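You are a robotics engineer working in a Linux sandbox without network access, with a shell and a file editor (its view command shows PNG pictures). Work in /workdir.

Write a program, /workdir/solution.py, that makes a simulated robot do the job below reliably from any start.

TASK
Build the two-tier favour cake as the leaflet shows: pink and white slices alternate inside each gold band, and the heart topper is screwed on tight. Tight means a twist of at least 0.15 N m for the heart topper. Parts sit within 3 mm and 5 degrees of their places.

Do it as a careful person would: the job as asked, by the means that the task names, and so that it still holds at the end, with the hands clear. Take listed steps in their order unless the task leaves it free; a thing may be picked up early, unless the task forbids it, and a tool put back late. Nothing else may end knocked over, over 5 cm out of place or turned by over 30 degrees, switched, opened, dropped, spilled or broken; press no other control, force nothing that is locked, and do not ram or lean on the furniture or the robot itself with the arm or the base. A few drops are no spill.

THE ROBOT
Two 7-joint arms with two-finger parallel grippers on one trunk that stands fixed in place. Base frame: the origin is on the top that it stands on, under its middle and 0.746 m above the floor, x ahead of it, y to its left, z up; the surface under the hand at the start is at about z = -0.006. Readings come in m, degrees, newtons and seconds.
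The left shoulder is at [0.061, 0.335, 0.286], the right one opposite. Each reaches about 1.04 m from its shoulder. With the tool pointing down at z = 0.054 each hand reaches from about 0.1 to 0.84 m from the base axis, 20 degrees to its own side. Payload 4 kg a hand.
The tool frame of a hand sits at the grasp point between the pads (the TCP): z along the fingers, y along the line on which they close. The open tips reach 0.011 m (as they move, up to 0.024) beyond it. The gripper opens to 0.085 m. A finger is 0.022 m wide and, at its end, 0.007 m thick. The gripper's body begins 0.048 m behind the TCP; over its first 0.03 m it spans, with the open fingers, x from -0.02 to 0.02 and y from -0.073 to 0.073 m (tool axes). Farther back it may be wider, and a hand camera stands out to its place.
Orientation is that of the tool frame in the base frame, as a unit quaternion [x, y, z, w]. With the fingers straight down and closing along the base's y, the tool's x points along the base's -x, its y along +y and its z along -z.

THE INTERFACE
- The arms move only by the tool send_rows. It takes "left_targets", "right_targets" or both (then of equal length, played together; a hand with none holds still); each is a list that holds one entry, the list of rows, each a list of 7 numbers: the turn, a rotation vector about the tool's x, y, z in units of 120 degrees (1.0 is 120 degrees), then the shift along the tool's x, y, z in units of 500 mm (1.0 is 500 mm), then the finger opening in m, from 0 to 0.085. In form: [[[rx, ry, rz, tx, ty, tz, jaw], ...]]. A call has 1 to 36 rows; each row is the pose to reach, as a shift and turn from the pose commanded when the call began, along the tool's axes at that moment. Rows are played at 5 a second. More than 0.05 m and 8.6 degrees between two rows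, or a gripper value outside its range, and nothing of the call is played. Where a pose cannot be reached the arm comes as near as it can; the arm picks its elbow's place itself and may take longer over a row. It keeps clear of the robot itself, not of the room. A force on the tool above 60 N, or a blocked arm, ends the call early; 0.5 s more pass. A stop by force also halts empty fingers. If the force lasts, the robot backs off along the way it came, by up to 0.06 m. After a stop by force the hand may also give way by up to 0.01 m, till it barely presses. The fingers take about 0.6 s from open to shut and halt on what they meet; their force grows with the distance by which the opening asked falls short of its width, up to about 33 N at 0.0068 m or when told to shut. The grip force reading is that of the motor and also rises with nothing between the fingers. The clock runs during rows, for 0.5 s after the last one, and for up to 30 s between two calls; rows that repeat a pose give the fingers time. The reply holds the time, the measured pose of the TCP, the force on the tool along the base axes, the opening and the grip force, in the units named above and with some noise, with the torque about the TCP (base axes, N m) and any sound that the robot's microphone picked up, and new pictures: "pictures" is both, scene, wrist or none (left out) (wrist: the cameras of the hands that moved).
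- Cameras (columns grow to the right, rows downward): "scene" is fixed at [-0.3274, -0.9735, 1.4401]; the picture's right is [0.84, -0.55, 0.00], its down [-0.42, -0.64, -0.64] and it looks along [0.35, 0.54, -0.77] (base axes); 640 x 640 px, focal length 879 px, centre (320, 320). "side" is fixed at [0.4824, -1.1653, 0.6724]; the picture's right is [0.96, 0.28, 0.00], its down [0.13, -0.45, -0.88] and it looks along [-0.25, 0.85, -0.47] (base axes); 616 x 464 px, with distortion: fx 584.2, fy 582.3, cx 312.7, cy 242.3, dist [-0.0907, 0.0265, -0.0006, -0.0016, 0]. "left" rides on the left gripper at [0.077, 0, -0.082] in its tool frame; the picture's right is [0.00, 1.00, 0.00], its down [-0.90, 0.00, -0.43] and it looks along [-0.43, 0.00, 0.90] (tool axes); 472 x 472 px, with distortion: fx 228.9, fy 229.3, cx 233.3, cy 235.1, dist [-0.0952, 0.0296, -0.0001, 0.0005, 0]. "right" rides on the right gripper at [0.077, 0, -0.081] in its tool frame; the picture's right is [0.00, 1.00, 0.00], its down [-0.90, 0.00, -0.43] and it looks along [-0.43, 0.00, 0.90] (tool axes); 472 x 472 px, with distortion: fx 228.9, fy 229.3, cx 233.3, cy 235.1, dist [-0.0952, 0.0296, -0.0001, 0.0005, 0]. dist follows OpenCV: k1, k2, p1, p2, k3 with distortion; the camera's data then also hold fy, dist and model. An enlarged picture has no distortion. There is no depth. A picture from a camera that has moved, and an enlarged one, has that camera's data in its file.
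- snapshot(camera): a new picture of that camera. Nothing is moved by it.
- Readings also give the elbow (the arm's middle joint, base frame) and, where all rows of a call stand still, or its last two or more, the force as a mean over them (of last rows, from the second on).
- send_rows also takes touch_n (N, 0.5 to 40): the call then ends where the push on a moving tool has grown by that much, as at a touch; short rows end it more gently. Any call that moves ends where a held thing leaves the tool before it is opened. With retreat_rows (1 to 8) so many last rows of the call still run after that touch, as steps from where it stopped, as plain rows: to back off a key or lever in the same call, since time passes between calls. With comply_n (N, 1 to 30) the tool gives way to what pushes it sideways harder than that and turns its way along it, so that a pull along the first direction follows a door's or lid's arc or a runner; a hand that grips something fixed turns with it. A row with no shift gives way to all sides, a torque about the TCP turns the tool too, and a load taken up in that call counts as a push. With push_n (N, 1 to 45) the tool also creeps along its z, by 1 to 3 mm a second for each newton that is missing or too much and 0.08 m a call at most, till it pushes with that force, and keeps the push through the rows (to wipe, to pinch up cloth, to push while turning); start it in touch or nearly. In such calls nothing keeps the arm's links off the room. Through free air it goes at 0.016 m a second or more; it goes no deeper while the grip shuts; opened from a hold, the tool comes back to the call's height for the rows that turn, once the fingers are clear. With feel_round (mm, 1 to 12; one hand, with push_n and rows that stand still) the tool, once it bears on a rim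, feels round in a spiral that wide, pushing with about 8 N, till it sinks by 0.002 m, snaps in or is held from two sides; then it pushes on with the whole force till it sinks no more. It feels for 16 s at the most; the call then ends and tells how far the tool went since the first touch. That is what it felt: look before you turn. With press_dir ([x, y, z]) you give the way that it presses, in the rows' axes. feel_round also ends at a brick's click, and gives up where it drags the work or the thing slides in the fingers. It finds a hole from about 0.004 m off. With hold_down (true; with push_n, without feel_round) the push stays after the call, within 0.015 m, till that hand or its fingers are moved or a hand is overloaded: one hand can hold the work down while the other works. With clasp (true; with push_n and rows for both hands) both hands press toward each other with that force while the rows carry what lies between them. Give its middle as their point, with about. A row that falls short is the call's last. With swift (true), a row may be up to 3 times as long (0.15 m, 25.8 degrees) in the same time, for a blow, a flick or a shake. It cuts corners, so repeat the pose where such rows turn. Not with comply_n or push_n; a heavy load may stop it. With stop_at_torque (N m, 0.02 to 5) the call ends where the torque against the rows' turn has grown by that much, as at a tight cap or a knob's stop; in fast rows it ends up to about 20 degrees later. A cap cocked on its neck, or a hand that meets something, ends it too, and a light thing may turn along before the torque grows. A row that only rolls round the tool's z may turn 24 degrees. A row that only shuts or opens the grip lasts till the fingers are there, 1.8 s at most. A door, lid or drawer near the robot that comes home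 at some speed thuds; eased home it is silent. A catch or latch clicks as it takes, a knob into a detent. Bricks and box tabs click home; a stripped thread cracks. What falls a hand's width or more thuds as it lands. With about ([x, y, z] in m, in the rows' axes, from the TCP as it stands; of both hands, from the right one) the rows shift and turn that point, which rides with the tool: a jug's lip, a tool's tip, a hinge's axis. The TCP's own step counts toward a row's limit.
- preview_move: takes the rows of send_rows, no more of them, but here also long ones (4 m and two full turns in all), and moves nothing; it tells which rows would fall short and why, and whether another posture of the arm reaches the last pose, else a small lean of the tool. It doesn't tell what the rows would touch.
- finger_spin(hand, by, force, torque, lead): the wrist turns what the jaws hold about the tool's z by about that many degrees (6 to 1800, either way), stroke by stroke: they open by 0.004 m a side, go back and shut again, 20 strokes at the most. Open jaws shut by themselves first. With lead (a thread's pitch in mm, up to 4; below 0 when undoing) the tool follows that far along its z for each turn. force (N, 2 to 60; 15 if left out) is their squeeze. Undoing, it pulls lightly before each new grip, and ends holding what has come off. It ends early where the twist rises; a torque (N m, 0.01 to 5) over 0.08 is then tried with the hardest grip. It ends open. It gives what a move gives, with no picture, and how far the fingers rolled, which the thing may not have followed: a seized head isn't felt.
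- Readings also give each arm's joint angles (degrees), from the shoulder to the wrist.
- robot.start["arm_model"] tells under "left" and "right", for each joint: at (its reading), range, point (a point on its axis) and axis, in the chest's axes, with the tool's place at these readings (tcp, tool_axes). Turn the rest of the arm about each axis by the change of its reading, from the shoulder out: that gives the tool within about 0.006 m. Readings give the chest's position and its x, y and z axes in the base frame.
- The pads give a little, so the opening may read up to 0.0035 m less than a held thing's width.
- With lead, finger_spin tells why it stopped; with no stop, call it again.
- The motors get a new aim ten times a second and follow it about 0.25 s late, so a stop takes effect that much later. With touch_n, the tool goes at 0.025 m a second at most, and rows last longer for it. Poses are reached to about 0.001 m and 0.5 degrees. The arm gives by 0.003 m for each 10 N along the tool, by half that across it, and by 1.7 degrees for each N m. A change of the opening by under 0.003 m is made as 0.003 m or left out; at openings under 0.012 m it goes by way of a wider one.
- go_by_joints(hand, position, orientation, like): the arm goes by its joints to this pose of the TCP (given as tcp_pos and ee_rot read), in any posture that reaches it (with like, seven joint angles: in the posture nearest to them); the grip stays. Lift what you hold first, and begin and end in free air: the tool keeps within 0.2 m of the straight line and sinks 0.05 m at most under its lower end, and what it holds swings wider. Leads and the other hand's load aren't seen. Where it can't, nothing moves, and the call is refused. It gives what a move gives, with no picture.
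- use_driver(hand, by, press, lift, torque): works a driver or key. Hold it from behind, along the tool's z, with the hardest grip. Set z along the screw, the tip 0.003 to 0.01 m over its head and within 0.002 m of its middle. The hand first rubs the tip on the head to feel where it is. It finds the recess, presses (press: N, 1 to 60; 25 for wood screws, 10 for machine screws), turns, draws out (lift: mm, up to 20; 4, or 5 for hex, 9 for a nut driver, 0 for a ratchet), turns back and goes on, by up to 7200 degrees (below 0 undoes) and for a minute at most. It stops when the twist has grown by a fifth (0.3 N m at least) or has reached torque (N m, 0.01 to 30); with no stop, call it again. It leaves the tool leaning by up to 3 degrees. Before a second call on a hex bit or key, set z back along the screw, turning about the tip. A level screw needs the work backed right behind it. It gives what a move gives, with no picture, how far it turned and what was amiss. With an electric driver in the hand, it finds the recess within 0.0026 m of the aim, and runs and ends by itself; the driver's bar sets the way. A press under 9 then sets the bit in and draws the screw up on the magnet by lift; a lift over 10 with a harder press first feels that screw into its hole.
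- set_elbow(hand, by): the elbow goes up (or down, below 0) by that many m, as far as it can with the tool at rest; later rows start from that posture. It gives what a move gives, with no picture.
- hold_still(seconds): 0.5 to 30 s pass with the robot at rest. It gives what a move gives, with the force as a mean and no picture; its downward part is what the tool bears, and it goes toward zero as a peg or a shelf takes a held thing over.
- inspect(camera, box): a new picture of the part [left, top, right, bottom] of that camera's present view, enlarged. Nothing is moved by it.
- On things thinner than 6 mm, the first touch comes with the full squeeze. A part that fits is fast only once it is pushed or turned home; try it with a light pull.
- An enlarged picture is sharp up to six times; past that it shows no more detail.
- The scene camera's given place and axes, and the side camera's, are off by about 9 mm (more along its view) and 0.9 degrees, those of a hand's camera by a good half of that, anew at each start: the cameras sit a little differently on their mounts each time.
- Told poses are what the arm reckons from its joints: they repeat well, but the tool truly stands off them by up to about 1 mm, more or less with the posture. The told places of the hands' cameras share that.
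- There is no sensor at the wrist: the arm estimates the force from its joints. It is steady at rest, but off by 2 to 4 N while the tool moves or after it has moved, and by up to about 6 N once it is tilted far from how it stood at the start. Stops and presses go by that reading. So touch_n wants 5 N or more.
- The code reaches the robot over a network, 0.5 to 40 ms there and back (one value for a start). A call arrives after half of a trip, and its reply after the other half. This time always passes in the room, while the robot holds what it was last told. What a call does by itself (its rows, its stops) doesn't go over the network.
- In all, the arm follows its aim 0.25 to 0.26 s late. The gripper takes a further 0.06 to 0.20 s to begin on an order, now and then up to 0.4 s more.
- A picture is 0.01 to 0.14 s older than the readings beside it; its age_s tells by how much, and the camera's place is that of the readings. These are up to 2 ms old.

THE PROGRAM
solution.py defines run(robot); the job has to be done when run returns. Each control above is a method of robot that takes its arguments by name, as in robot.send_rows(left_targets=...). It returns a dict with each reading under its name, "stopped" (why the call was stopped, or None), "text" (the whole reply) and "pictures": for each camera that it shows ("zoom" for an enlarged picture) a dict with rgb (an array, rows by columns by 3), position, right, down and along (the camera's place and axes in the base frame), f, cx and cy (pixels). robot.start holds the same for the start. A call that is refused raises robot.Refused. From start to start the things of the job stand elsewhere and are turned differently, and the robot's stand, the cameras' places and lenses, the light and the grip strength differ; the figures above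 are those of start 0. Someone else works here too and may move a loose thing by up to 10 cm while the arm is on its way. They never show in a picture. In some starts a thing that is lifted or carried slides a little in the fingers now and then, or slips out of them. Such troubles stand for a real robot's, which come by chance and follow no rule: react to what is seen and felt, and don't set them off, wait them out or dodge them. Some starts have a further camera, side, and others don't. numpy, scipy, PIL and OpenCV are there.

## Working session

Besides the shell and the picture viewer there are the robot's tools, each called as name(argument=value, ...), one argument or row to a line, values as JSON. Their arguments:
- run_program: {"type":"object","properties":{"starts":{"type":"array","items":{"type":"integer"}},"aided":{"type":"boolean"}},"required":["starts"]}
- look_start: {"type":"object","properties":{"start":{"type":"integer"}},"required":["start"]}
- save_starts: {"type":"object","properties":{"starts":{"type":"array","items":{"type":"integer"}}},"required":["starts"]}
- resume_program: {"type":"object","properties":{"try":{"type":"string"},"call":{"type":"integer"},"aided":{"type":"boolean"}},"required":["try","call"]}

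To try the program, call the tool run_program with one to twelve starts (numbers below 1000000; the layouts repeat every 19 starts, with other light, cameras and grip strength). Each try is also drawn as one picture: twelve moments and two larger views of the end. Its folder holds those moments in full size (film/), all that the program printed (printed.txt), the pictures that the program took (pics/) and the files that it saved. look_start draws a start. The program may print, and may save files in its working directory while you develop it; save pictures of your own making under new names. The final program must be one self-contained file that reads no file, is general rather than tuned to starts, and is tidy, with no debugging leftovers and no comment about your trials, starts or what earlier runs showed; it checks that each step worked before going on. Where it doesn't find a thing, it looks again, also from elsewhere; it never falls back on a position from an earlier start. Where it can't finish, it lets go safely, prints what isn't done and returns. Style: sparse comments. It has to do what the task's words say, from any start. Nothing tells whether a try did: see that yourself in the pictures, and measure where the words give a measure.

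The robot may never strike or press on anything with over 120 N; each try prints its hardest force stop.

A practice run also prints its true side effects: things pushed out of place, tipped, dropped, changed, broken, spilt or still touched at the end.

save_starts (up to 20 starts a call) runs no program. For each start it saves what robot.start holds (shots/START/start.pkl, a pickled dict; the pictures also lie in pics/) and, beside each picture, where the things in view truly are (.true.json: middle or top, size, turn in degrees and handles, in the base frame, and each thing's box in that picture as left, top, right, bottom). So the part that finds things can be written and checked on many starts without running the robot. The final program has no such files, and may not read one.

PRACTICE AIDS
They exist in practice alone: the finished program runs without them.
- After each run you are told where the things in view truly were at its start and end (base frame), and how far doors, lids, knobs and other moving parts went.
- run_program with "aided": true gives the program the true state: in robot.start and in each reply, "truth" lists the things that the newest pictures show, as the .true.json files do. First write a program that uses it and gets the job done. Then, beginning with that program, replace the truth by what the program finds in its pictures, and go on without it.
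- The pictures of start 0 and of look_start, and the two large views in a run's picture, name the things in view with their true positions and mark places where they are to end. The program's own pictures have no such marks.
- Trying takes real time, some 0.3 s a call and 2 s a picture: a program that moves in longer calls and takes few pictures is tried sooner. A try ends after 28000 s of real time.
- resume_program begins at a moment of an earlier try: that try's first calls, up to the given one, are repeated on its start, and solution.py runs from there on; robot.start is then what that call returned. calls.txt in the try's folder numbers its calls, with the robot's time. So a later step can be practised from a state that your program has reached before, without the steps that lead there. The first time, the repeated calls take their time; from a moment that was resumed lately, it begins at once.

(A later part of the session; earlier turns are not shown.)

```bash
cd /workdir/dev; ls; ls ../runs | tail -20; wc -l src/*.py; cat src/e_job.py
```

```text
a.txt
b.txt
base.py
build.py
cal0.pkl
cal1.pkl
cal12.pkl
cal13.pkl
cal17.pkl
cal2.pkl
cal3.pkl
cal4.pkl
cal5.pkl
cal6.pkl
cal7.pkl
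cal9.pkl
dbg.py
ed.py
eyes0.pkl
eyes1.pkl
g1.py
g2.py
g3.py
geo.py
hook.py
lg.sh
lib.py
mont.py
rp.py
scenes_a.png
scenes_b.png
src
src_024
src_026
src_041
t.py
t1.py
t2.py
t3.py
t4.py
t5.py
t6.py
t7.py
tb.py
tp.py
truth.py
v.png
v0.png
v1.png
v12.png
v13.png
v17.png
v2.png
v3.png
v4.png
v5.png
v6.png
v7.png
v9.png
v_left.png
v_right.png
x.py
x1.py
x2.py
x_centre.py
xw.py
033_start35
034_start35
035_start35
036_start35
037_start35
038_start35
039_start35
040_start35
041_start36
041_start38
041_start39
041_start40
041_start41
041_start42
041_start43
041_start44
041_start45
041_start46
041_start47
041_start48
  314 src/a_geometry.py
  433 src/b_vision.py
  180 src/c_arm.py
   89 src/d_plan.py
  714 src/e_job.py
 1730 total


# ---------------------------------------------------------------- the job

LOOKOUTS = (((0.30, 0.38, 0.25), -90, 0), ((0.40, 0.22, 0.24), -165, 10), ((0.32, 0.06, 0.24), -135, -5),
            ((0.24, 0.08, 0.26), 0, -5), ((0.28, 0.32, 0.26), 10, 0), ((0.33, 0.18, 0.26), 80, 15))
STOCK = {(BOARD, "white"): 1, (LONG_PILLAR, "white"): 1, (LARGE_BAND, "gold"): 1, (LARGE_SLICE, "pink"): 4,
         (LARGE_SLICE, "white"): 4, (PLATE, "white"): 1, (SHORT_PILLAR, "pink"): 1, (SMALL_BAND, "gold"): 1,
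         (SMALL_SLICE, "pink"): 3, (SMALL_SLICE, "white"): 3, (TOPPER, "red"): 1}
STEPS = (LONG_PILLAR, LARGE_BAND, LARGE_SLICE, PLATE, SHORT_PILLAR, SMALL_BAND, SMALL_SLICE, TOPPER)
SEAT_HEIGHT = dict(zip(STEPS, np.array([17, 13.5, 17, 83, 106, 87, 90, 142]) * MM))
HOVER = 70 * MM
CLEAR_OF_HEART = 48 * MM
SNUG = 0.3  # N m; well over what is asked, as the reading wanders
FREE_STROKES = 5  # then a longer one seats the topper without a pause
GIVES_WAY = 0.5 * MM  # after a touch
HOPELESS = 14
PATIENCE = 9


class Job:
    def __init__(self, robot):
        self.robot = robot
        self.arms = Arm(robot, "left"), Arm(robot, "right")
        self.loose, self.cake, self.area, self.tried = [], [], None, Counter()
        self.held, self.H, self.held_width, self.came_from = None, np.eye(4), 0.0, []
        self.cake_lost, self.tight, self.tries = False, False, 0

    # ---- what is where

    def others(self, *parts):
        return [p for p in self.loose + self.cake if p not in parts]

    def built(self, kind):
        return [p for p in self.cake if p.kind is kind]

    def lacking(self, kind, colour):
        return STOCK[kind, colour] - sum(p.kind is kind and p.colour == colour for p in self.others())

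    def adopt(self, parts):
        """Takes the parts into account; where that makes one too many, the least certain goes."""
        for part in sorted(parts, key=lambda p: -p.match):
            group = self.cake if part.kind is BOARD else self.loose
            if not any(overlap(part, p) for p in self.others()):
                group.append(part)
                if self.lacking(part.kind, part.colour) < 0:
                    group.remove(min((p for p in group if str(p) == str(part)), key=lambda p: p.match - 0.05 * (p is part)))

    def refresh(self, view):
        """Forgets the loose parts that are no longer where they were, and looks for all that is lacking."""
        for part in list(self.loose):
            if apart(part.T, view.T) < 0.25:
                match, shown = fit([view], [replace(part)], self.others(part), freedom(part, 2, 0.5), (3, 2, 1.5))
                if shown > 0.7 and match < 0.45:
                    self.loose.remove(part)
        kinds = {kind for kind, colour in STOCK if self.lacking(kind, colour)} | {p.kind for p in self.loose if p.match < 0.8}
        self.adopt(detect(view, self.arm.table, [k for k in KINDS if k in kinds], self.others()))

    def look_from(self, lookout, higher=0.0):
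        (x, y, z), facing, tilt = lookout
        self.arm.opening = OPEN
        self.travel(tool_pose((x, self.arm.side * y, z + higher), self.arm.side * facing * DEG, tilt * DEG))
        return self.arm.view()

    def survey(self):
        for arm in self.arms:
            self.use(arm)
            views = []
            for higher in (0, 0.03):
                views += [self.look_from(lookout, higher) for lookout in LOOKOUTS]
                arm.eye, table, parts, agreement = calibrate(views, arm.mount, arm.table)
                if agreement > 0.6:
                    break
            if agreement < 0.45:
                raise Trouble(f"the {arm.name} camera could not be calibrated")
            self.set_level(table - arm.table)
            arm.table = table
            self.adopt([p for p in parts if p.match > 0.7])
            for view in views:
                view.aim(arm.mount @ arm.eye)
                self.refresh(view)
        self.search(0.03)
        if not self.cake:
            raise Trouble("no cake board is in sight")
        self.area = cv2.convexHull(cloud_of(self.others())[:, :2].astype(np.float32))
        for arm in self.arms:
            self.use(arm)
            self.feel_level()

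    def feel_level(self):
        """Touches the board, as pictures hardly tell a lower table from a camera that sits higher."""
        arm, board = self.arm, self.cake[0]
        bearing, arm.opening = arm.polar(board.T)[1], 15 * MM
        point = board.T[:3, 3] + apply(spin(bearing), (72 * MM, 0, BOARD.height + tip_reach(arm.opening)))
        self.travel(tool_pose(point + 10 * MM * UP, bearing))
        for _ in range(3):
            touched = arm.play([tool_pose(point - 7 * MM * UP, bearing)], step=1 * MM, touch_n=6)
            error = arm.T[2, 3] - point[2] - GIVES_WAY
            if touched and abs(error) < 5 * MM:
                arm.eye = inv(arm.mount) @ shift(z=-error) @ arm.mount @ arm.eye
                arm.table += error
                self.set_level(error)
                break
        arm.move(raised(arm.aim, 10 * MM))

    def search(self, higher=0.0):
        """Looks round till every part is accounted for; doubtful finds count only if nothing better turns up."""
        doubtful = []
        for arm, lookout in product(sorted(self.arms, key=lambda a: a is not self.arm), LOOKOUTS):
            if self.cake_lost or any(self.lacking(*sort) for sort in STOCK):
                self.use(arm)
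                view = self.look_from(lookout, higher)
                self.cake_lost = self.cake_lost and self.place_cake(view, afresh=True) < 0.5
                self.refresh(view)
                for sort in STOCK if self.area is not None else ():
                    doubtful += self.strays(view, *sort) if self.lacking(*sort) else []
                self.adopt([p for p in doubtful if p.match > 0.9 and self.lacking(p.kind, p.colour)])
        self.adopt([p for p in doubtful if p.match > 0.7 and self.lacking(p.kind, p.colour)])

    def strays(self, view, kind, colour):
        """What may be a lacking part, toppled on the table or astray on the cake, each checked in an enlarged view."""
        table, known = self.arm.table, self.others()
        if ways_to_lie(kind):
            found = detect_lying(view, table, kind, colour, known, self.area)
        else:
            found = detect_leaning(view, table, kind, colour, known)
        if kind is self.undone()[0]:
            seats = [raised(T, 4 * MM * (kind is TOPPER)) for T in self.free_seats(kind, colour)]
            above = detect(view, seats[0][2, 3], [kind], known, hints=seats if kind.period else seats[:1])
            found += [p for p in above if self.on_cake(p.T)]
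        for part in found:
            part.match, _ = fit([self.arm.zoom(part)], [part], known, freedom(part, 2, 0.5), (2, 1.5, 1, 1))
        return found

    def on_cake(self, T):
        return apart(T, self.cake[0].T) < BOARD.radius - 10 * MM

    def set_level(self, by):
        for part in self.others():
            part.T = raised(part.T, by)

    def measure(self, part, reach=3, rise=0.8):
        """Finds a resting part exactly, in an enlarged view."""
        view, trials = self.arm.zoom(part), []
        for reach, rise, bonus in ((reach, rise, 0.1), (reach, 0.1, 0.05), (1.2, 0.1, 0)):
            trial = replace(part)
            trial.match, _ = fit([view], [trial], self.others(part), freedom(part, reach, rise),
                                 np.minimum(reach, (reach, reach, 2, 1.5, 1, 1)))
            floats = 0 if part.leans() else np.clip(abs(trial.T[2, 3] - part.T[2, 3]) / MM - 1.2, 0, 2)
            trials.append((trial.match + bonus - 0.15 * floats, trial))
        best = max(trials, key=lambda t: t[0])[1]
        if best.match < 0.5:
            if part in self.loose:
                self.loose.remove(part)
            raise Trouble(f"the {part} is not where it was")
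        part.T = best.T

    def measure_held(self):
        """Finds how the part sits in the hand now; tells whether it has slid."""
        part = self.held
        if not self.holding():
            raise Trouble(f"the {part} has slipped out")
        part.T = self.arm.T @ self.H
        view = self.arm.zoom(part, margin=12 * MM)
        best = fit_held(view, replace(part, T=view.tool @ self.H), self.cake if part.kind in BANDS else [])
        if best.match < 0.55:
            raise Trouble(f"the {part} sits badly in the hand")
        slide = inv(view.tool @ self.H) @ best.T
        part.T, self.H = best.T, inv(view.tool) @ best.T
        return np.linalg.norm(slide[:3, 3]) > 1.8 * MM or np.linalg.norm(rotvec(slide)) > 1.8 * DEG

    def bring(self, T):
        """Carries the held part to T, and sees that it is there."""
        self.travel(self.carrying(T))
        for _ in range(3):
            if not self.measure_held():
                break
            self.arm.move(self.carrying(T), step=6 * MM, turn=3 * DEG)

    def place_cake(self, view, afresh=False):
        """Fits all that is built to the view, from where it stood or from wherever the view suggests."""
        board, table = self.cake[0], self.arm.table
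        spots, fits = [board.T], []
        for kind, level in ((BOARD, 0), (LARGE_BAND, SEAT_HEIGHT[LARGE_BAND])):
            if afresh and self.built(kind):
                spots += guesses(view, kind, table + level, table_colour(view, table))
        for spot in spots:
            cake = [replace(p, T=shift(*np.r_[spot[:2, 3], table] - board.T[:3, 3]) @ p.T) for p in self.cake]
            hiding = [p for p in cake if p.kind.period] + self.loose + [self.held] * bool(self.held)
            match, shown = fit([view], [p for p in cake if not p.kind.period], hiding, freedom(board, 3, 0.1),
                               (4, 4, 3, 2, 1.5, 1, 1))
            if spot is board.T or match > max(fits[0][0] + 0.15, 0.5) and shown > 0.08:
                fits.append((match, cake[0].T[:3, 3] - board.T[:3, 3]))
        match, moved = max(fits, key=lambda f: f[0])
        for part in self.cake:
            part.T = shift(*moved) @ part.T
        return match

    def measure_cake(self, kinds):
        """Finds the cake exactly, and then its built parts of these kinds."""
        view = self.arm.zoom(*self.cake)
        matches = [self.place_cake(view)]
        for part in (p for p in self.cake if p.kind in kinds):
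            hiding = self.others(part) + [self.held] * bool(self.held)
            matches.append(fit([view], [part], hiding, freedom(part, 0.7, 0.1), (1.5, 1.5, 1, 1))[0] - 0.1)
        if max(matches) < 0.5:
            self.cake_lost = self.place_cake(self.arm.view(), afresh=True) < 0.5
            raise Trouble("the board is not where it was")

    def holding(self):
        return self.held is not None and self.arm.width > 0.4 * self.held_width

    def seat(self, kind, turn):
        """Where a part belongs on the cake, turned that way about the rod."""
        upper = kind in (SMALL_BAND, SMALL_SLICE)
        guides = self.built(PLATE if upper else BOARD)
        if kind in SLICES:
            guides += self.built(SMALL_BAND if upper else LARGE_BAND)
        x, y = np.mean([p.T[:2, 3] for p in guides], axis=0)
        T = shift(x, y, self.cake[0].T[2, 3] + SEAT_HEIGHT[kind]) @ spin(turn)
        return T @ shift(x=kind.rose_at + 0.4 * MM) if kind in SLICES else T

    def seats(self, kind, colour):
        count, first, step = (2 * STOCK[kind, colour], colour == "white", 2) if kind in SLICES else (24, 0, 1)
        return [self.seat(kind, k * 2 * np.pi / count) for k in range(first, count, step)]

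    def free_seats(self, kind, colour):
        return [T for T in self.seats(kind, colour) if all(apart(T, p.T) > 15 * MM for p in self.built(kind))]

    def free_spots(self, part, goals, rest=np.eye(4)):
        """Poses on the table at which a part may wait for a better grip: those from which the goals are handiest."""
        others, solids = self.others(part), Solids([(part.kind.shape, rest)])
        cloud, places = cloud_of(others), []
        for x, y in product(np.arange(0.14, 0.41, 0.02), np.arange(-0.44, 0.45, 0.02)):
            T = shift(x, y, self.arm.table)
            room = cv2.pointPolygonTest(self.area, (x, y), True) - part.kind.radius - 10 * MM
            if room > 0 and not any(overlap(replace(part, T=T), p) for p in others):
                gap = min(clearance(solids, T @ spin(a), cloud) for a in np.arange(8) * 45 * DEG)
                strain = min(arm.strain(tool_pose((x, y, 0.1), arm.polar(T)[1])) for arm in self.arms)
                places += [(strain + apart(T, part.T) - 30 * min(gap, 40 * MM), T)] * bool(gap > 6 * MM)
        chosen = []
        for _, T in sorted(places, key=lambda place: place[0]):
            chosen += [T] * all(apart(T, other) > 50 * MM for other in chosen)
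        spots = [T @ spin(a) @ rest for T in chosen[:6] for a in np.arange(12) * 30 * DEG]
        efforts = np.round([self.effort(replace(part, T=T), goals) for T in spots], 1)
        return [spots[i] for i in np.argsort(efforts, kind="stable")[:30] if efforts[i] < HOPELESS] or spots

    # ---- moving

    def switch(self, arm):
        self.set_level(arm.table - self.arm.table)
        self.arm = arm

    def park(self, arm):
        if apart(arm.aim, arm.rest) > 0.02:
            self.switch(arm)
            self.travel(arm.rest)

    def use(self, arm):
        self.park(self.arms[arm is self.arms[0]])
        self.switch(arm)
        arm.unwind() if arm.flipped() else arm.lift_elbow()

    def travel(self, goal):
        """Goes there; if the arm flips round on the way, it is set right and goes once more."""
        arm, step = self.arm, 0.03 if self.held else 0.045
        stop = arm.play(self.way_to(goal), step=step, rest=2)
        if not stop and arm.flipped() and abs(arm.reading("joint angles")[0]) > 140:
            arm.aim = arm.T
            arm.unwind()
            stop = arm.play(self.way_to(goal), step=step, rest=2)
        arm.expect(goal, stop)

    def way_to(self, goal):
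        """A path over the top of everything, and no higher."""
< truncated lines 371-496 >
...   """Brings the held part's hole just over the rod's tip; returns that pose of the part."""
        arm, kind = self.arm, self.held.kind
        lift = ROD_TOP - SEAT_HEIGHT[kind]
        over = raised(self.seat(kind, turn), lift + 15 * MM)
        lens = (self.carrying(over) @ arm.mount)[:2, 3] - over[:2, 3]
        back = min(np.linalg.norm(lens) - 35 * MM, 42 * MM)
        back += 60 * MM * (back < kind.radius + 18 * MM)
        self.travel(shift(*-back * unit(lens)) @ self.carrying(over))
        self.measure_held()
        self.measure_cake([BOARD])
        over = raised(self.seat(kind, turn), lift)
        arm.move(self.carrying(raised(over, 12 * MM)), step=0.02)
        self.measure_held()
        arm.move(self.carrying(raised(over, 3 * MM)), step=4 * MM)
        return over

    def onto_rod(self, turn, depth):
        """Feels round till the held part slips that far over the rod; returns the offset at which it did."""
        arm, over = self.arm, self.over_rod(turn)
        for x, y in np.vstack([(0, 0), circle(0.7 * MM, 5), circle(1.5 * MM, 7), circle(2.8 * MM, 12)]):
            arm.move(self.carrying(shift(x, y, (arm.aim @ self.H)[2, 3] - over[2, 3]) @ over), step=2 * MM)
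            touched = arm.play([self.carrying(shift(x, y, -depth - 4 * MM) @ over)], step=1 * MM, touch_n=6)
            if not self.holding():
                break
            if not touched or (arm.T @ self.H)[2, 3] < over[2, 3] - depth:
                return shift(x, y)
            arm.move(raised(arm.aim, 3 * MM), step=2 * MM, rest=0)
        raise Trouble(f"the {self.held} does not go onto the rod")

    def thread(self, turn):
        home = self.onto_rod(turn, THREAD_LENGTH + 3 * MM) @ self.seat(self.held.kind, turn)
        self.arm.ease(self.carrying(raised(home, 3 * MM)), 4 * MM, 8)
        self.set_down(home)

    def start_topper(self, turn):
        self.onto_rod(turn, 4 * MM)
        self.twist(100 * DEG, 8 * DEG, stop_at_torque=2 * SNUG)

    def twist(self, angle, pace, **options):
        """Turns the held topper clockwise, bearing down on it so that the board stays put."""
        T = self.arm.aim @ self.H
        return self.arm.play([self.carrying(T @ spin(-angle * k / 3)) for k in (1, 2, 3)], turn=pace, rest=2, push_n=13,
                             **options)

    def take_topper(self):
        """Grips the topper on the rod, with the wrist wound back for a stroke."""
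        arm, part, grip = self.arm, self.built(TOPPER)[0], grips(TOPPER)[0]
        part.T = min((part.T, part.T @ spin(np.pi)), key=lambda T: abs(arm.polar(T @ grip.G)[2] - 45 * DEG))
        if apart(arm.aim, part.T) > 10 * MM:
            arm.opening = CLEAR_OF_HEART
            self.travel(raised(part.T @ grip.G, 40 * MM))
        else:
            back = arm.polar(arm.aim)[2] - arm.polar(part.T @ grip.G)[2]
            arm.play([arm.aim @ spin(back * k / 3) for k in (1, 2, 3)], turn=16 * DEG, rest=2)
            arm.aim = arm.T
        self.measure(part)
        arm.move(part.T @ grip.G, step=4 * MM)
        arm.set_jaws(0)
        self.H = inv(arm.aim) @ part.T

    def tighten(self):
        """Turns the topper home stroke by stroke, till its twist stays well above that of the free thread."""
        arm, part, free = self.arm, self.built(TOPPER)[0], []
        for stroke in range(16):
            self.take_topper()
            free.append(arm.reading("ft_torque")[2])
            for _ in range(8):
                angle = arm.polar(arm.aim)[2] + (60 if stroke < FREE_STROKES else 120) * DEG
                if self.tight or angle < 5 * DEG or not self.twist(angle, 7 * DEG, stop_at_torque=SNUG):
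                    break
                felt = []
                for _ in range(4):
                    self.twist(1.3 * DEG, 1 * DEG)
                    felt.append(arm.reading("ft_torque")[2] - np.mean(free))
                self.tight = np.mean(felt[1:]) > SNUG
            part.T = arm.T @ self.H
            if self.tight:
                return self.let_go()
            arm.set_jaws(CLEAR_OF_HEART)
            free.append(arm.reading("ft_torque")[2])
        raise Trouble("the heart topper does not get tight")

    def lay_band(self, turn):
        kind = self.held.kind
        self.bring(raised(self.seat(kind, turn), 25 * MM))
        self.measure_cake([BOARD, PLATE])
        self.check_room(raised(self.seat(kind, turn), 2 * MM))
        self.arm.move(self.carrying(raised(self.seat(kind, turn), 7 * MM)), step=6 * MM)
        self.set_down(self.seat(kind, turn))
        down = self.arm.aim  # a band that has caught on the disc drops over it when it is moved about
        self.arm.play([shift(x, y) @ down for x, y in circle(1.2 * MM, 8)] + [down], step=0.7 * MM, touch_n=12)

    def set_slice(self, turn):
        """Lowers a slice wide of its neighbours, slides it in over the band and sets it down."""
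        arm, kind = self.arm, self.held.kind
        wide = shift(x=6 * MM)
        self.bring(raised(self.seat(kind, turn) @ wide, kind.height + 12 * MM))
        self.measure_cake([PLATE, SMALL_BAND] if kind is SMALL_SLICE else [BOARD, LARGE_BAND])
        seat = self.seat(kind, turn)
        self.check_room(seat)
        arm.move(self.carrying(raised(seat @ wide, kind.height + 5 * MM)), step=4 * MM)
        way = raised(seat @ wide, 19 * MM), raised(seat, 19 * MM), raised(seat, 3 * MM)
        arm.move(*map(self.carrying, way), step=3 * MM, touch_n=7, rest=0)
        self.set_down(seat)

    def check_room(self, T):
        if not self.fits(self.arm.width + ROOM_TO_LEAVE, self.carrying(T), cloud_of(self.others()), 0):
            raise Trouble(f"the fingers have no room to set the {self.held} down")

    def mount(self, turn):
        """Puts the held part on the cake."""
        part, kind = self.held, self.held.kind
        method = (self.set_slice if kind in SLICES else self.lay_band if kind in BANDS
                  else self.start_topper if kind is TOPPER else self.thread)
        if kind is TOPPER:
            turn += 40 * DEG - self.arm.polar(self.carrying(self.seat(kind, turn)))[2]
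        for tries_left in (2, 1, 0):
            try:
                method(turn)
                break
            except Trouble:
                if not (tries_left and self.holding()):
                    raise
                self.lift_clear()
        part.T = self.arm.T @ self.H if kind is TOPPER else self.seat(kind, turn)
        self.loose.append(part)
        self.let_go()
        self.measure(part, rise=0.1 if kind in SLICES else 0.8)
        if kind in BANDS:
            self.measure_cake([BOARD, PLATE])
        self.accept(part)

    def lift_clear(self):
        """Raises the hand straight up; a held part that may be on the rod, till it is off it."""
        arm = self.arm
        rise = np.clip(0.2 - arm.aim[2, 3], 10 * MM, 40 * MM)
        if self.held and apart(arm.aim @ self.H, self.cake[0].T) < 15 * MM:
            rise = max(arm.table + ROD_TOP + 15 * MM - (arm.aim @ self.H)[2, 3], 5 * MM)
        arm.play([raised(arm.aim, rise)], step=6 * MM)

    def nearest_seat(self, part):
        return min(self.seats(part.kind, part.colour), key=lambda T: apart(T, part.T))

    def miss(self, part):
        """How far a part is off its place; up to 1 is well."""
        off = inv(self.nearest_seat(part)) @ part.T
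        aside, above = np.linalg.norm(off[:2, 3]) / MM, off[2, 3] / MM
        if part.kind in BANDS:
            return max(min(aside / 1.2, above / 1.3), aside / 2.5)
        if part.kind in SLICES:
            return max(aside / 2.3, abs(heading(off)) / (3.5 * DEG))
        return max(aside / 3, above / (9 if part.kind is TOPPER else 4))

    def accept(self, part):
        """Counts a part on the cake as built if it sits in its place; else it stays loose, and so is set anew."""
        kind, miss = part.kind, self.miss(part)
        if miss > 1 and (self.tries < 4 or miss > 2 or kind is TOPPER):
            return False
        self.loose.remove(part)
        self.cake.append(part)
        return True

    def put_down(self, spots):
        """Sets the held part on the table."""
        arm, part, cloud = self.arm, self.held, cloud_of(self.others())
        for _, spot in sorted(enumerate(spots), key=lambda s: arm.strain(self.carrying(s[1])) + 0.02 * s[0]):
            tool = self.carrying(spot)
            if self.fits(arm.width + ROOM_TO_LEAVE, tool, cloud) and arm.reaches(arm.route(arm.aim, tool, 0.2)):
                break
        else:
            raise Trouble(f"there is no place to put the {part} down")
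        self.travel(raised(tool, HOVER))
        with suppress(Trouble):
            self.measure_held()
        arm.play([self.carrying(raised(spot, 8 * MM))], step=5 * MM, touch_n=7)
        arm.play([self.carrying(raised(spot, -1 * MM))], step=1 * MM, touch_n=6)
        part.T = spot
        self.loose.append(part)
        self.let_go()

    def add(self, kind):
        """Puts one more part of that kind on the cake, or at least where that will be easier."""
        parts = [p for p in self.loose if p.kind is kind]
        parts = [p for p in parts if self.on_cake(p.T)] or [p for p in parts if not p.lies()] or parts
        if not parts:
            raise Trouble(f"no {kind.name} is in sight")
        if self.on_cake(parts[0].T) and self.accept(parts[0]):
            return
        for part, seats in self.errands(parts) if not parts[0].lies() else ():
            if plan := self.plan(part, seats):
                self.pick(part, plan.grip)
                return self.mount(heading(plan.goal))
        part = parts[0]
        spots = self.free_spots(part, self.free_seats(kind, part.colour))
        plan = spots and self.plan(part, spots)
        if spots and not plan and part.lies():
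            spots = self.free_spots(part, spots[:8], resting(kind, -part.T[2, :3]))
            plan = spots and self.plan(part, spots)
        if not plan:
            self.loose.remove(part)
            raise Trouble(f"the {part} cannot be reached")
        self.pick(part, plan.grip)
        self.put_down([plan.goal])

    def look_over(self, plate, parts):
        """Measures these parts of the upper tier from two sides."""
        arm, views = self.arm, []
        arm.opening = OPEN
        for twist in (-75 * DEG, 75 * DEG):
            self.travel(tool_pose(plate.T[:3, 3] + 0.15 * UP, arm.polar(plate.T)[1] + twist))
            views.append(arm.zoom(plate, *parts))
        self.measure_cake([BOARD])
        for part in (plate, *parts):
            trials = []
            for x, y in np.vstack([(0, 0), circle(2.8 * MM, 6 * (part is not plate))]):
                trial = replace(part, T=shift(x, y) @ self.nearest_seat(part))
                spread = (1, 1, 1, 1, 1, 0) if part.kind in BANDS else freedom(part, 1.5, 0.1)
                trial.match, _ = fit(views, [trial], self.others(part), spread, (2, 2, 1.5, 1, 1))
                trials.append(trial)
            best = max(trials, key=lambda p: p.match + 0.1 * (p is trials[0]))
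            part.T, part.match = best.T, best.match

    def nudge(self, band):
        """Pushes a band back to the middle with the side of the shut fingers."""
        arm, seat = self.arm, self.nearest_seat(band)
        x, y = band.T[:2, 3] - seat[:2, 3]
        out, arm.opening = unit(np.array([x, y, 0])), 0.0
        point = seat[:3, 3] + (band.kind.radius + 11.5 * MM) * out + (10 * MM + tip_reach(0)) * UP
        home = min((tool_pose(point, np.arctan2(y, x) + turn) for turn in (0, np.pi)), key=arm.strain)
        outside = shift(*10 * MM * out) @ home
        self.travel(raised(outside, HOVER))
        arm.move(outside, step=5 * MM, touch_n=8)
        arm.play([home], step=0.7 * MM, touch_n=6)
        arm.move(outside, raised(outside, HOVER), step=0.01)

    def reseat(self, part):
        """Eases a slice into its place without lifting it out."""
        if plan := self.plan(part, [self.nearest_seat(part)]):
            self.cake.remove(part)
            self.loose = [part]
            with suppress(Trouble):
                self.grasp(part, plan.grip)
                self.measure_cake([PLATE])
                seat = self.nearest_seat(part)
                self.arm.play([self.carrying(raised(T, 1 * MM)) for T in (part.T, seat)], step=1 * MM, turn=1 * DEG)
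                self.set_down(seat)
            self.cake.append(part)
            self.loose = []
            self.let_go()

    def true_up(self):
        """Checks that screwing has left the upper tier in place, and sets right what has shifted."""
        plate, band, slices = *self.built(PLATE), *self.built(SMALL_BAND), self.built(SMALL_SLICE)
        self.look_over(plate, [band, *slices])
        fixes = Counter()
        while off := [p for p in (band, *slices) if p.match > 0.5 and self.miss(p) > 1 and fixes[p] < 2]:
            part = min(off, key=lambda p: (fixes[p], p is not band, -self.miss(p)))
            fixes[part] += 1
            with suppress(Trouble):
                self.nudge(part) if part is band else self.reseat(part)
            self.look_over(plate, [band, *slices])

    def recover(self):
        """Frees the hand without harm."""
        arm = self.arm
        if not self.holding():
            self.held = None
            arm.set_jaws(max(arm.opening, arm.width + ROOM_TO_LEAVE))
        self.lift_clear()
        if self.held:
            self.put_down(self.free_spots(self.held, self.free_seats(self.held.kind, self.held.colour)) + self.came_from)

    def undone(self):
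        """The steps still to do, in the leaflet's order."""
        short = [k for k in STEPS if len(self.built(k)) < sum(n for (kind, _), n in STOCK.items() if kind is k)]
        return short or [TOPPER] * (not self.tight)

    def build(self):
        self.survey()
        self.finish()
        self.true_up()

    def finish(self):
        trouble, most = None, 0
        while self.undone():
            if len(self.cake) > most:
                most, self.tries, self.tried = len(self.cake), 0, Counter()
            self.tries += 1
            if self.tries > PATIENCE:
                raise Trouble(trouble or f"no grip was found for the {self.undone()[0].name}")
            try:
                if trouble:
                    self.recover()
                    self.search(self.tries % 2 * 0.03)
                self.tighten() if self.built(TOPPER) else self.add(self.undone()[0])
                trouble = None
            except Trouble as error:
                trouble = str(error)


def run(robot):
    job = Job(robot)
    try:
        job.build()
    except (Trouble, robot.Refused) as trouble:
        print(f"Stopped, because {trouble}. Not done: {', '.join(kind.name for kind in job.undone())}.")
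        with suppress(Trouble, robot.Refused):
            job.recover()
    with suppress(Trouble, robot.Refused):
        job.park(job.arm)
    for part in job.cake[1:]:
        if job.miss(part) > 1.3:
            print(f"Not right: the {part} is off its place.")
```

```bash
cd /workdir/dev; sed -n 255,400p src/e_job.py
```

```text
    def park(self, arm):
        if apart(arm.aim, arm.rest) > 0.02:
            self.switch(arm)
            self.travel(arm.rest)

    def use(self, arm):
        self.park(self.arms[arm is self.arms[0]])
        self.switch(arm)
        arm.unwind() if arm.flipped() else arm.lift_elbow()

    def travel(self, goal):
        """Goes there; if the arm flips round on the way, it is set right and goes once more."""
        arm, step = self.arm, 0.03 if self.held else 0.045
        stop = arm.play(self.way_to(goal), step=step, rest=2)
        if not stop and arm.flipped() and abs(arm.reading("joint angles")[0]) > 140:
            arm.aim = arm.T
            arm.unwind()
            stop = arm.play(self.way_to(goal), step=step, rest=2)
        arm.expect(goal, stop)

    def way_to(self, goal):
        """A path over the top of everything, and no higher."""
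        arm, load = self.arm, [(self.held.kind.shape, self.H)] if self.held else []
        placed = [(hand_shape(round(w, 3)), np.eye(4)) for w in (arm.width, max(arm.width, arm.opening))] + load
        body = np.vstack([apply(T, shape.cloud) for shape, T in placed])
        hang = -min((body @ T[2, :3]).min() for T in (arm.aim, goal))
        solids, cloud = Solids(placed), cloud_of(self.others())
        for height in arm.table + hang + np.arange(80 if self.cake else 180, 215, 12) * MM:
            path = arm.route(arm.aim, goal, height)
            tall = cloud[cloud[:, 2] > height - hang - 15 * MM]
            if all(clearance(solids, T, tall) > 14 * MM for A, B in zip(path, path[1:-1])
                   for T in [A] + between(A, B, 0.015)):
                break
        return path

    def options(self, part, goals):
        """The ways to take a part to one of the goals that leave the fingers room, easiest first."""
        kind, plans = part.kind, []
        cloud, starts = cloud_of(self.others(part)), alike_poses(part)
        to_cake = self.on_cake(goals[0])
        carry = goals[0][2, 3] + HOVER if kind in SLICES or not to_cake else self.arm.table + ROD_TOP + 15 * MM

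        def ends(arm, grip, poses, room):
            """The poses at which the hand fits with that grip, each with the strain of it."""
            tools = [(T @ grip.G, T) for T in poses]
            strains = [(max(arm.strain(raised(tool, z)) for z in (0, max(carry - T[2, 3], HOVER))), tool, T)
                       for tool, T in tools if from_above(tool)]
            fitting = ((strain, T) for strain, tool, T in sorted(strains, key=lambda s: s[0])
                       if strain < 10 and self.fits(grip.width + room, tool, cloud))
            return list(islice(fitting, 4))

        # Grips are looked at from the cheapest on, and only as far as plans are asked for.
        ways = [(grip.cost + 0.2 * (arm is not self.arm) + 0.4 * self.tried[arm, grip], arm, grip)
                for arm, grip in product(self.arms, grips(kind)) if not (kind is TOPPER and to_cake and grip.tilt)]
        for cost, arm, grip in sorted(ways, key=lambda way: way[0]) + [(np.inf, None, None)]:
            plans.sort(key=lambda plan: plan.cost)
            while plans and plans[0].cost <= min(cost, HOPELESS):
                yield plans.pop(0)
            if takes := arm and ends(arm, grip, starts, self.room_to_take(part)):
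                plans += [Plan(cost + a + b, arm, grip, part, start, goal)
                          for (a, start), (b, goal) in product(takes, ends(arm, grip, goals, ROOM_TO_LEAVE))]

    def room_to_take(self, part):
        return 7 * MM if part.kind in SLICES and self.on_cake(part.T) else 11 * MM

    def fits(self, opening, tool, cloud, gap=1.5 * MM):
        """Whether the hand keeps clear of the table, of these points and of what stands round the work."""
        opening, table = round(opening, 3), self.arm.table
        low = [p[:2].tolist() for p in apply(tool, ((0.097, 0, -0.11), (-0.055, 0, -0.11))) if p[2] < table + 0.085]
        return (from_above(tool) and apply(tool, hand_shape(opening).cloud)[:, 2].min() > table + gap
                and all(cv2.pointPolygonTest(self.area, xy, True) > -10 * MM for xy in low)
                and clearance(hand_solids(opening), tool, cloud) > gap)

    def effort(self, part, goals):
        return next((plan.cost for plan in self.options(part, goals)), HOPELESS)

    def plan(self, part, goals):
        """The easiest of these ways that the arm confirms it can reach."""
        beyond, table = set(), self.arm.table
        for plan in self.options(part, goals):
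            arm, take, leave = plan.arm, plan.start @ plan.grip.G, plan.goal @ plan.grip.G
            ends = [(arm, plan.grip, id(T)) for T in (plan.start, plan.goal)]
            if len(beyond) > 20:
                break
            if beyond.isdisjoint(ends):
                if arm is not self.arm or not beyond:
                    self.use(arm)
                there = arm.route(arm.aim, take, take[2, 3] + HOVER)
                if arm.reaches(there + arm.route(take, leave, 0.2)):
                    part.T, plan.goal = (raised(T, arm.table - table) for T in (plan.start, plan.goal))
                    return plan
                beyond.add(ends[arm.reaches(there)])
        return None

    def errands(self, parts):
        """Parts with their seats, in the order to try; slices are paired off, the most awkward pair first."""
        kind, pairs = parts[0].kind, []
        for colour in {p.colour for p in parts} if kind in SLICES else ():
            alike, seats = [p for p in parts if p.colour == colour], self.free_seats(kind, colour)
            costs = np.array([[self.effort(part, [seat]) for seat in seats] for part in alike])
            pairs += [(costs[i, j], alike[i], [seats[j]]) for i, j in zip(*linear_sum_assignment(costs ** 2))]
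        return ([pair[1:] for pair in sorted(pairs, key=lambda pair: -pair[0])]
                + [(part, self.free_seats(kind, part.colour)) for part in parts])

    def grasp(self, part, grip):
        arm = self.arm
        self.tried[arm, grip] += 1
        arm.opening = grip.width + self.room_to_take(part)
        self.travel(raised(part.T @ grip.G, HOVER))
        self.refresh(arm.view())
        if part not in self.loose:
            raise Trouble(f"the {part} has been moved")
        self.measure(part, 4)
        fingertips = apply(part.T @ grip.G, [(x, 0, tip_reach(grip.width)) for x in (-11 * MM, 11 * MM)])
        across = (part.T @ grip.G)[:3, 1]
        clear = (cloud_of([part])[:, 2].max() - fingertips[:, 2].min()) * (UP - across * across[2])
        arm.move(shift(*clear + 4 * MM * UP) @ part.T @ grip.G, step=0.02, rest=2)
        self.measure(part)
        arm.move(shift(*clear) @ part.T @ grip.G, part.T @ grip.G, step=4 * MM, touch_n=8)
        arm.set_jaws(0)
        if abs(arm.width - grip.width) > 3.5 * MM:
            raise Trouble(f"the fingers missed the {part}")
        self.loose.remove(part)
        self.held, self.H, self.held_width, self.came_from = part, inv(arm.T) @ part.T, grip.width, [part.T]

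    def pick(self, part, grip):
        self.grasp(part, grip)
        self.arm.move(raised(self.arm.aim, 30 * MM), step=8 * MM, rest=2)
        self.measure_held()

    def carrying(self, T):
        """The tool pose that puts the held part at T."""
        return T @ inv(self.H)

    def let_go(self, rise=60 * MM):
        arm, self.held = self.arm, None
        arm.set_jaws(arm.width + ROOM_TO_LEAVE)
        arm.play([raised(arm.aim, 20 * MM)], step=8 * MM, rest=0)
        arm.opening = min(arm.width + 20 * MM, OPEN)
        arm.move(raised(arm.aim, rise - 20 * MM), step=0.02, rest=2)

    def set_down(self, T):
        """Lowers the held part the last millimetres, till it stands."""
        if self.arm.ease(self.carrying(raised(T, -0.6 * MM)), 1 * MM, 6) > 3 * MM or not self.holding():
            raise Trouble(f"the {self.held} does not go down")
```

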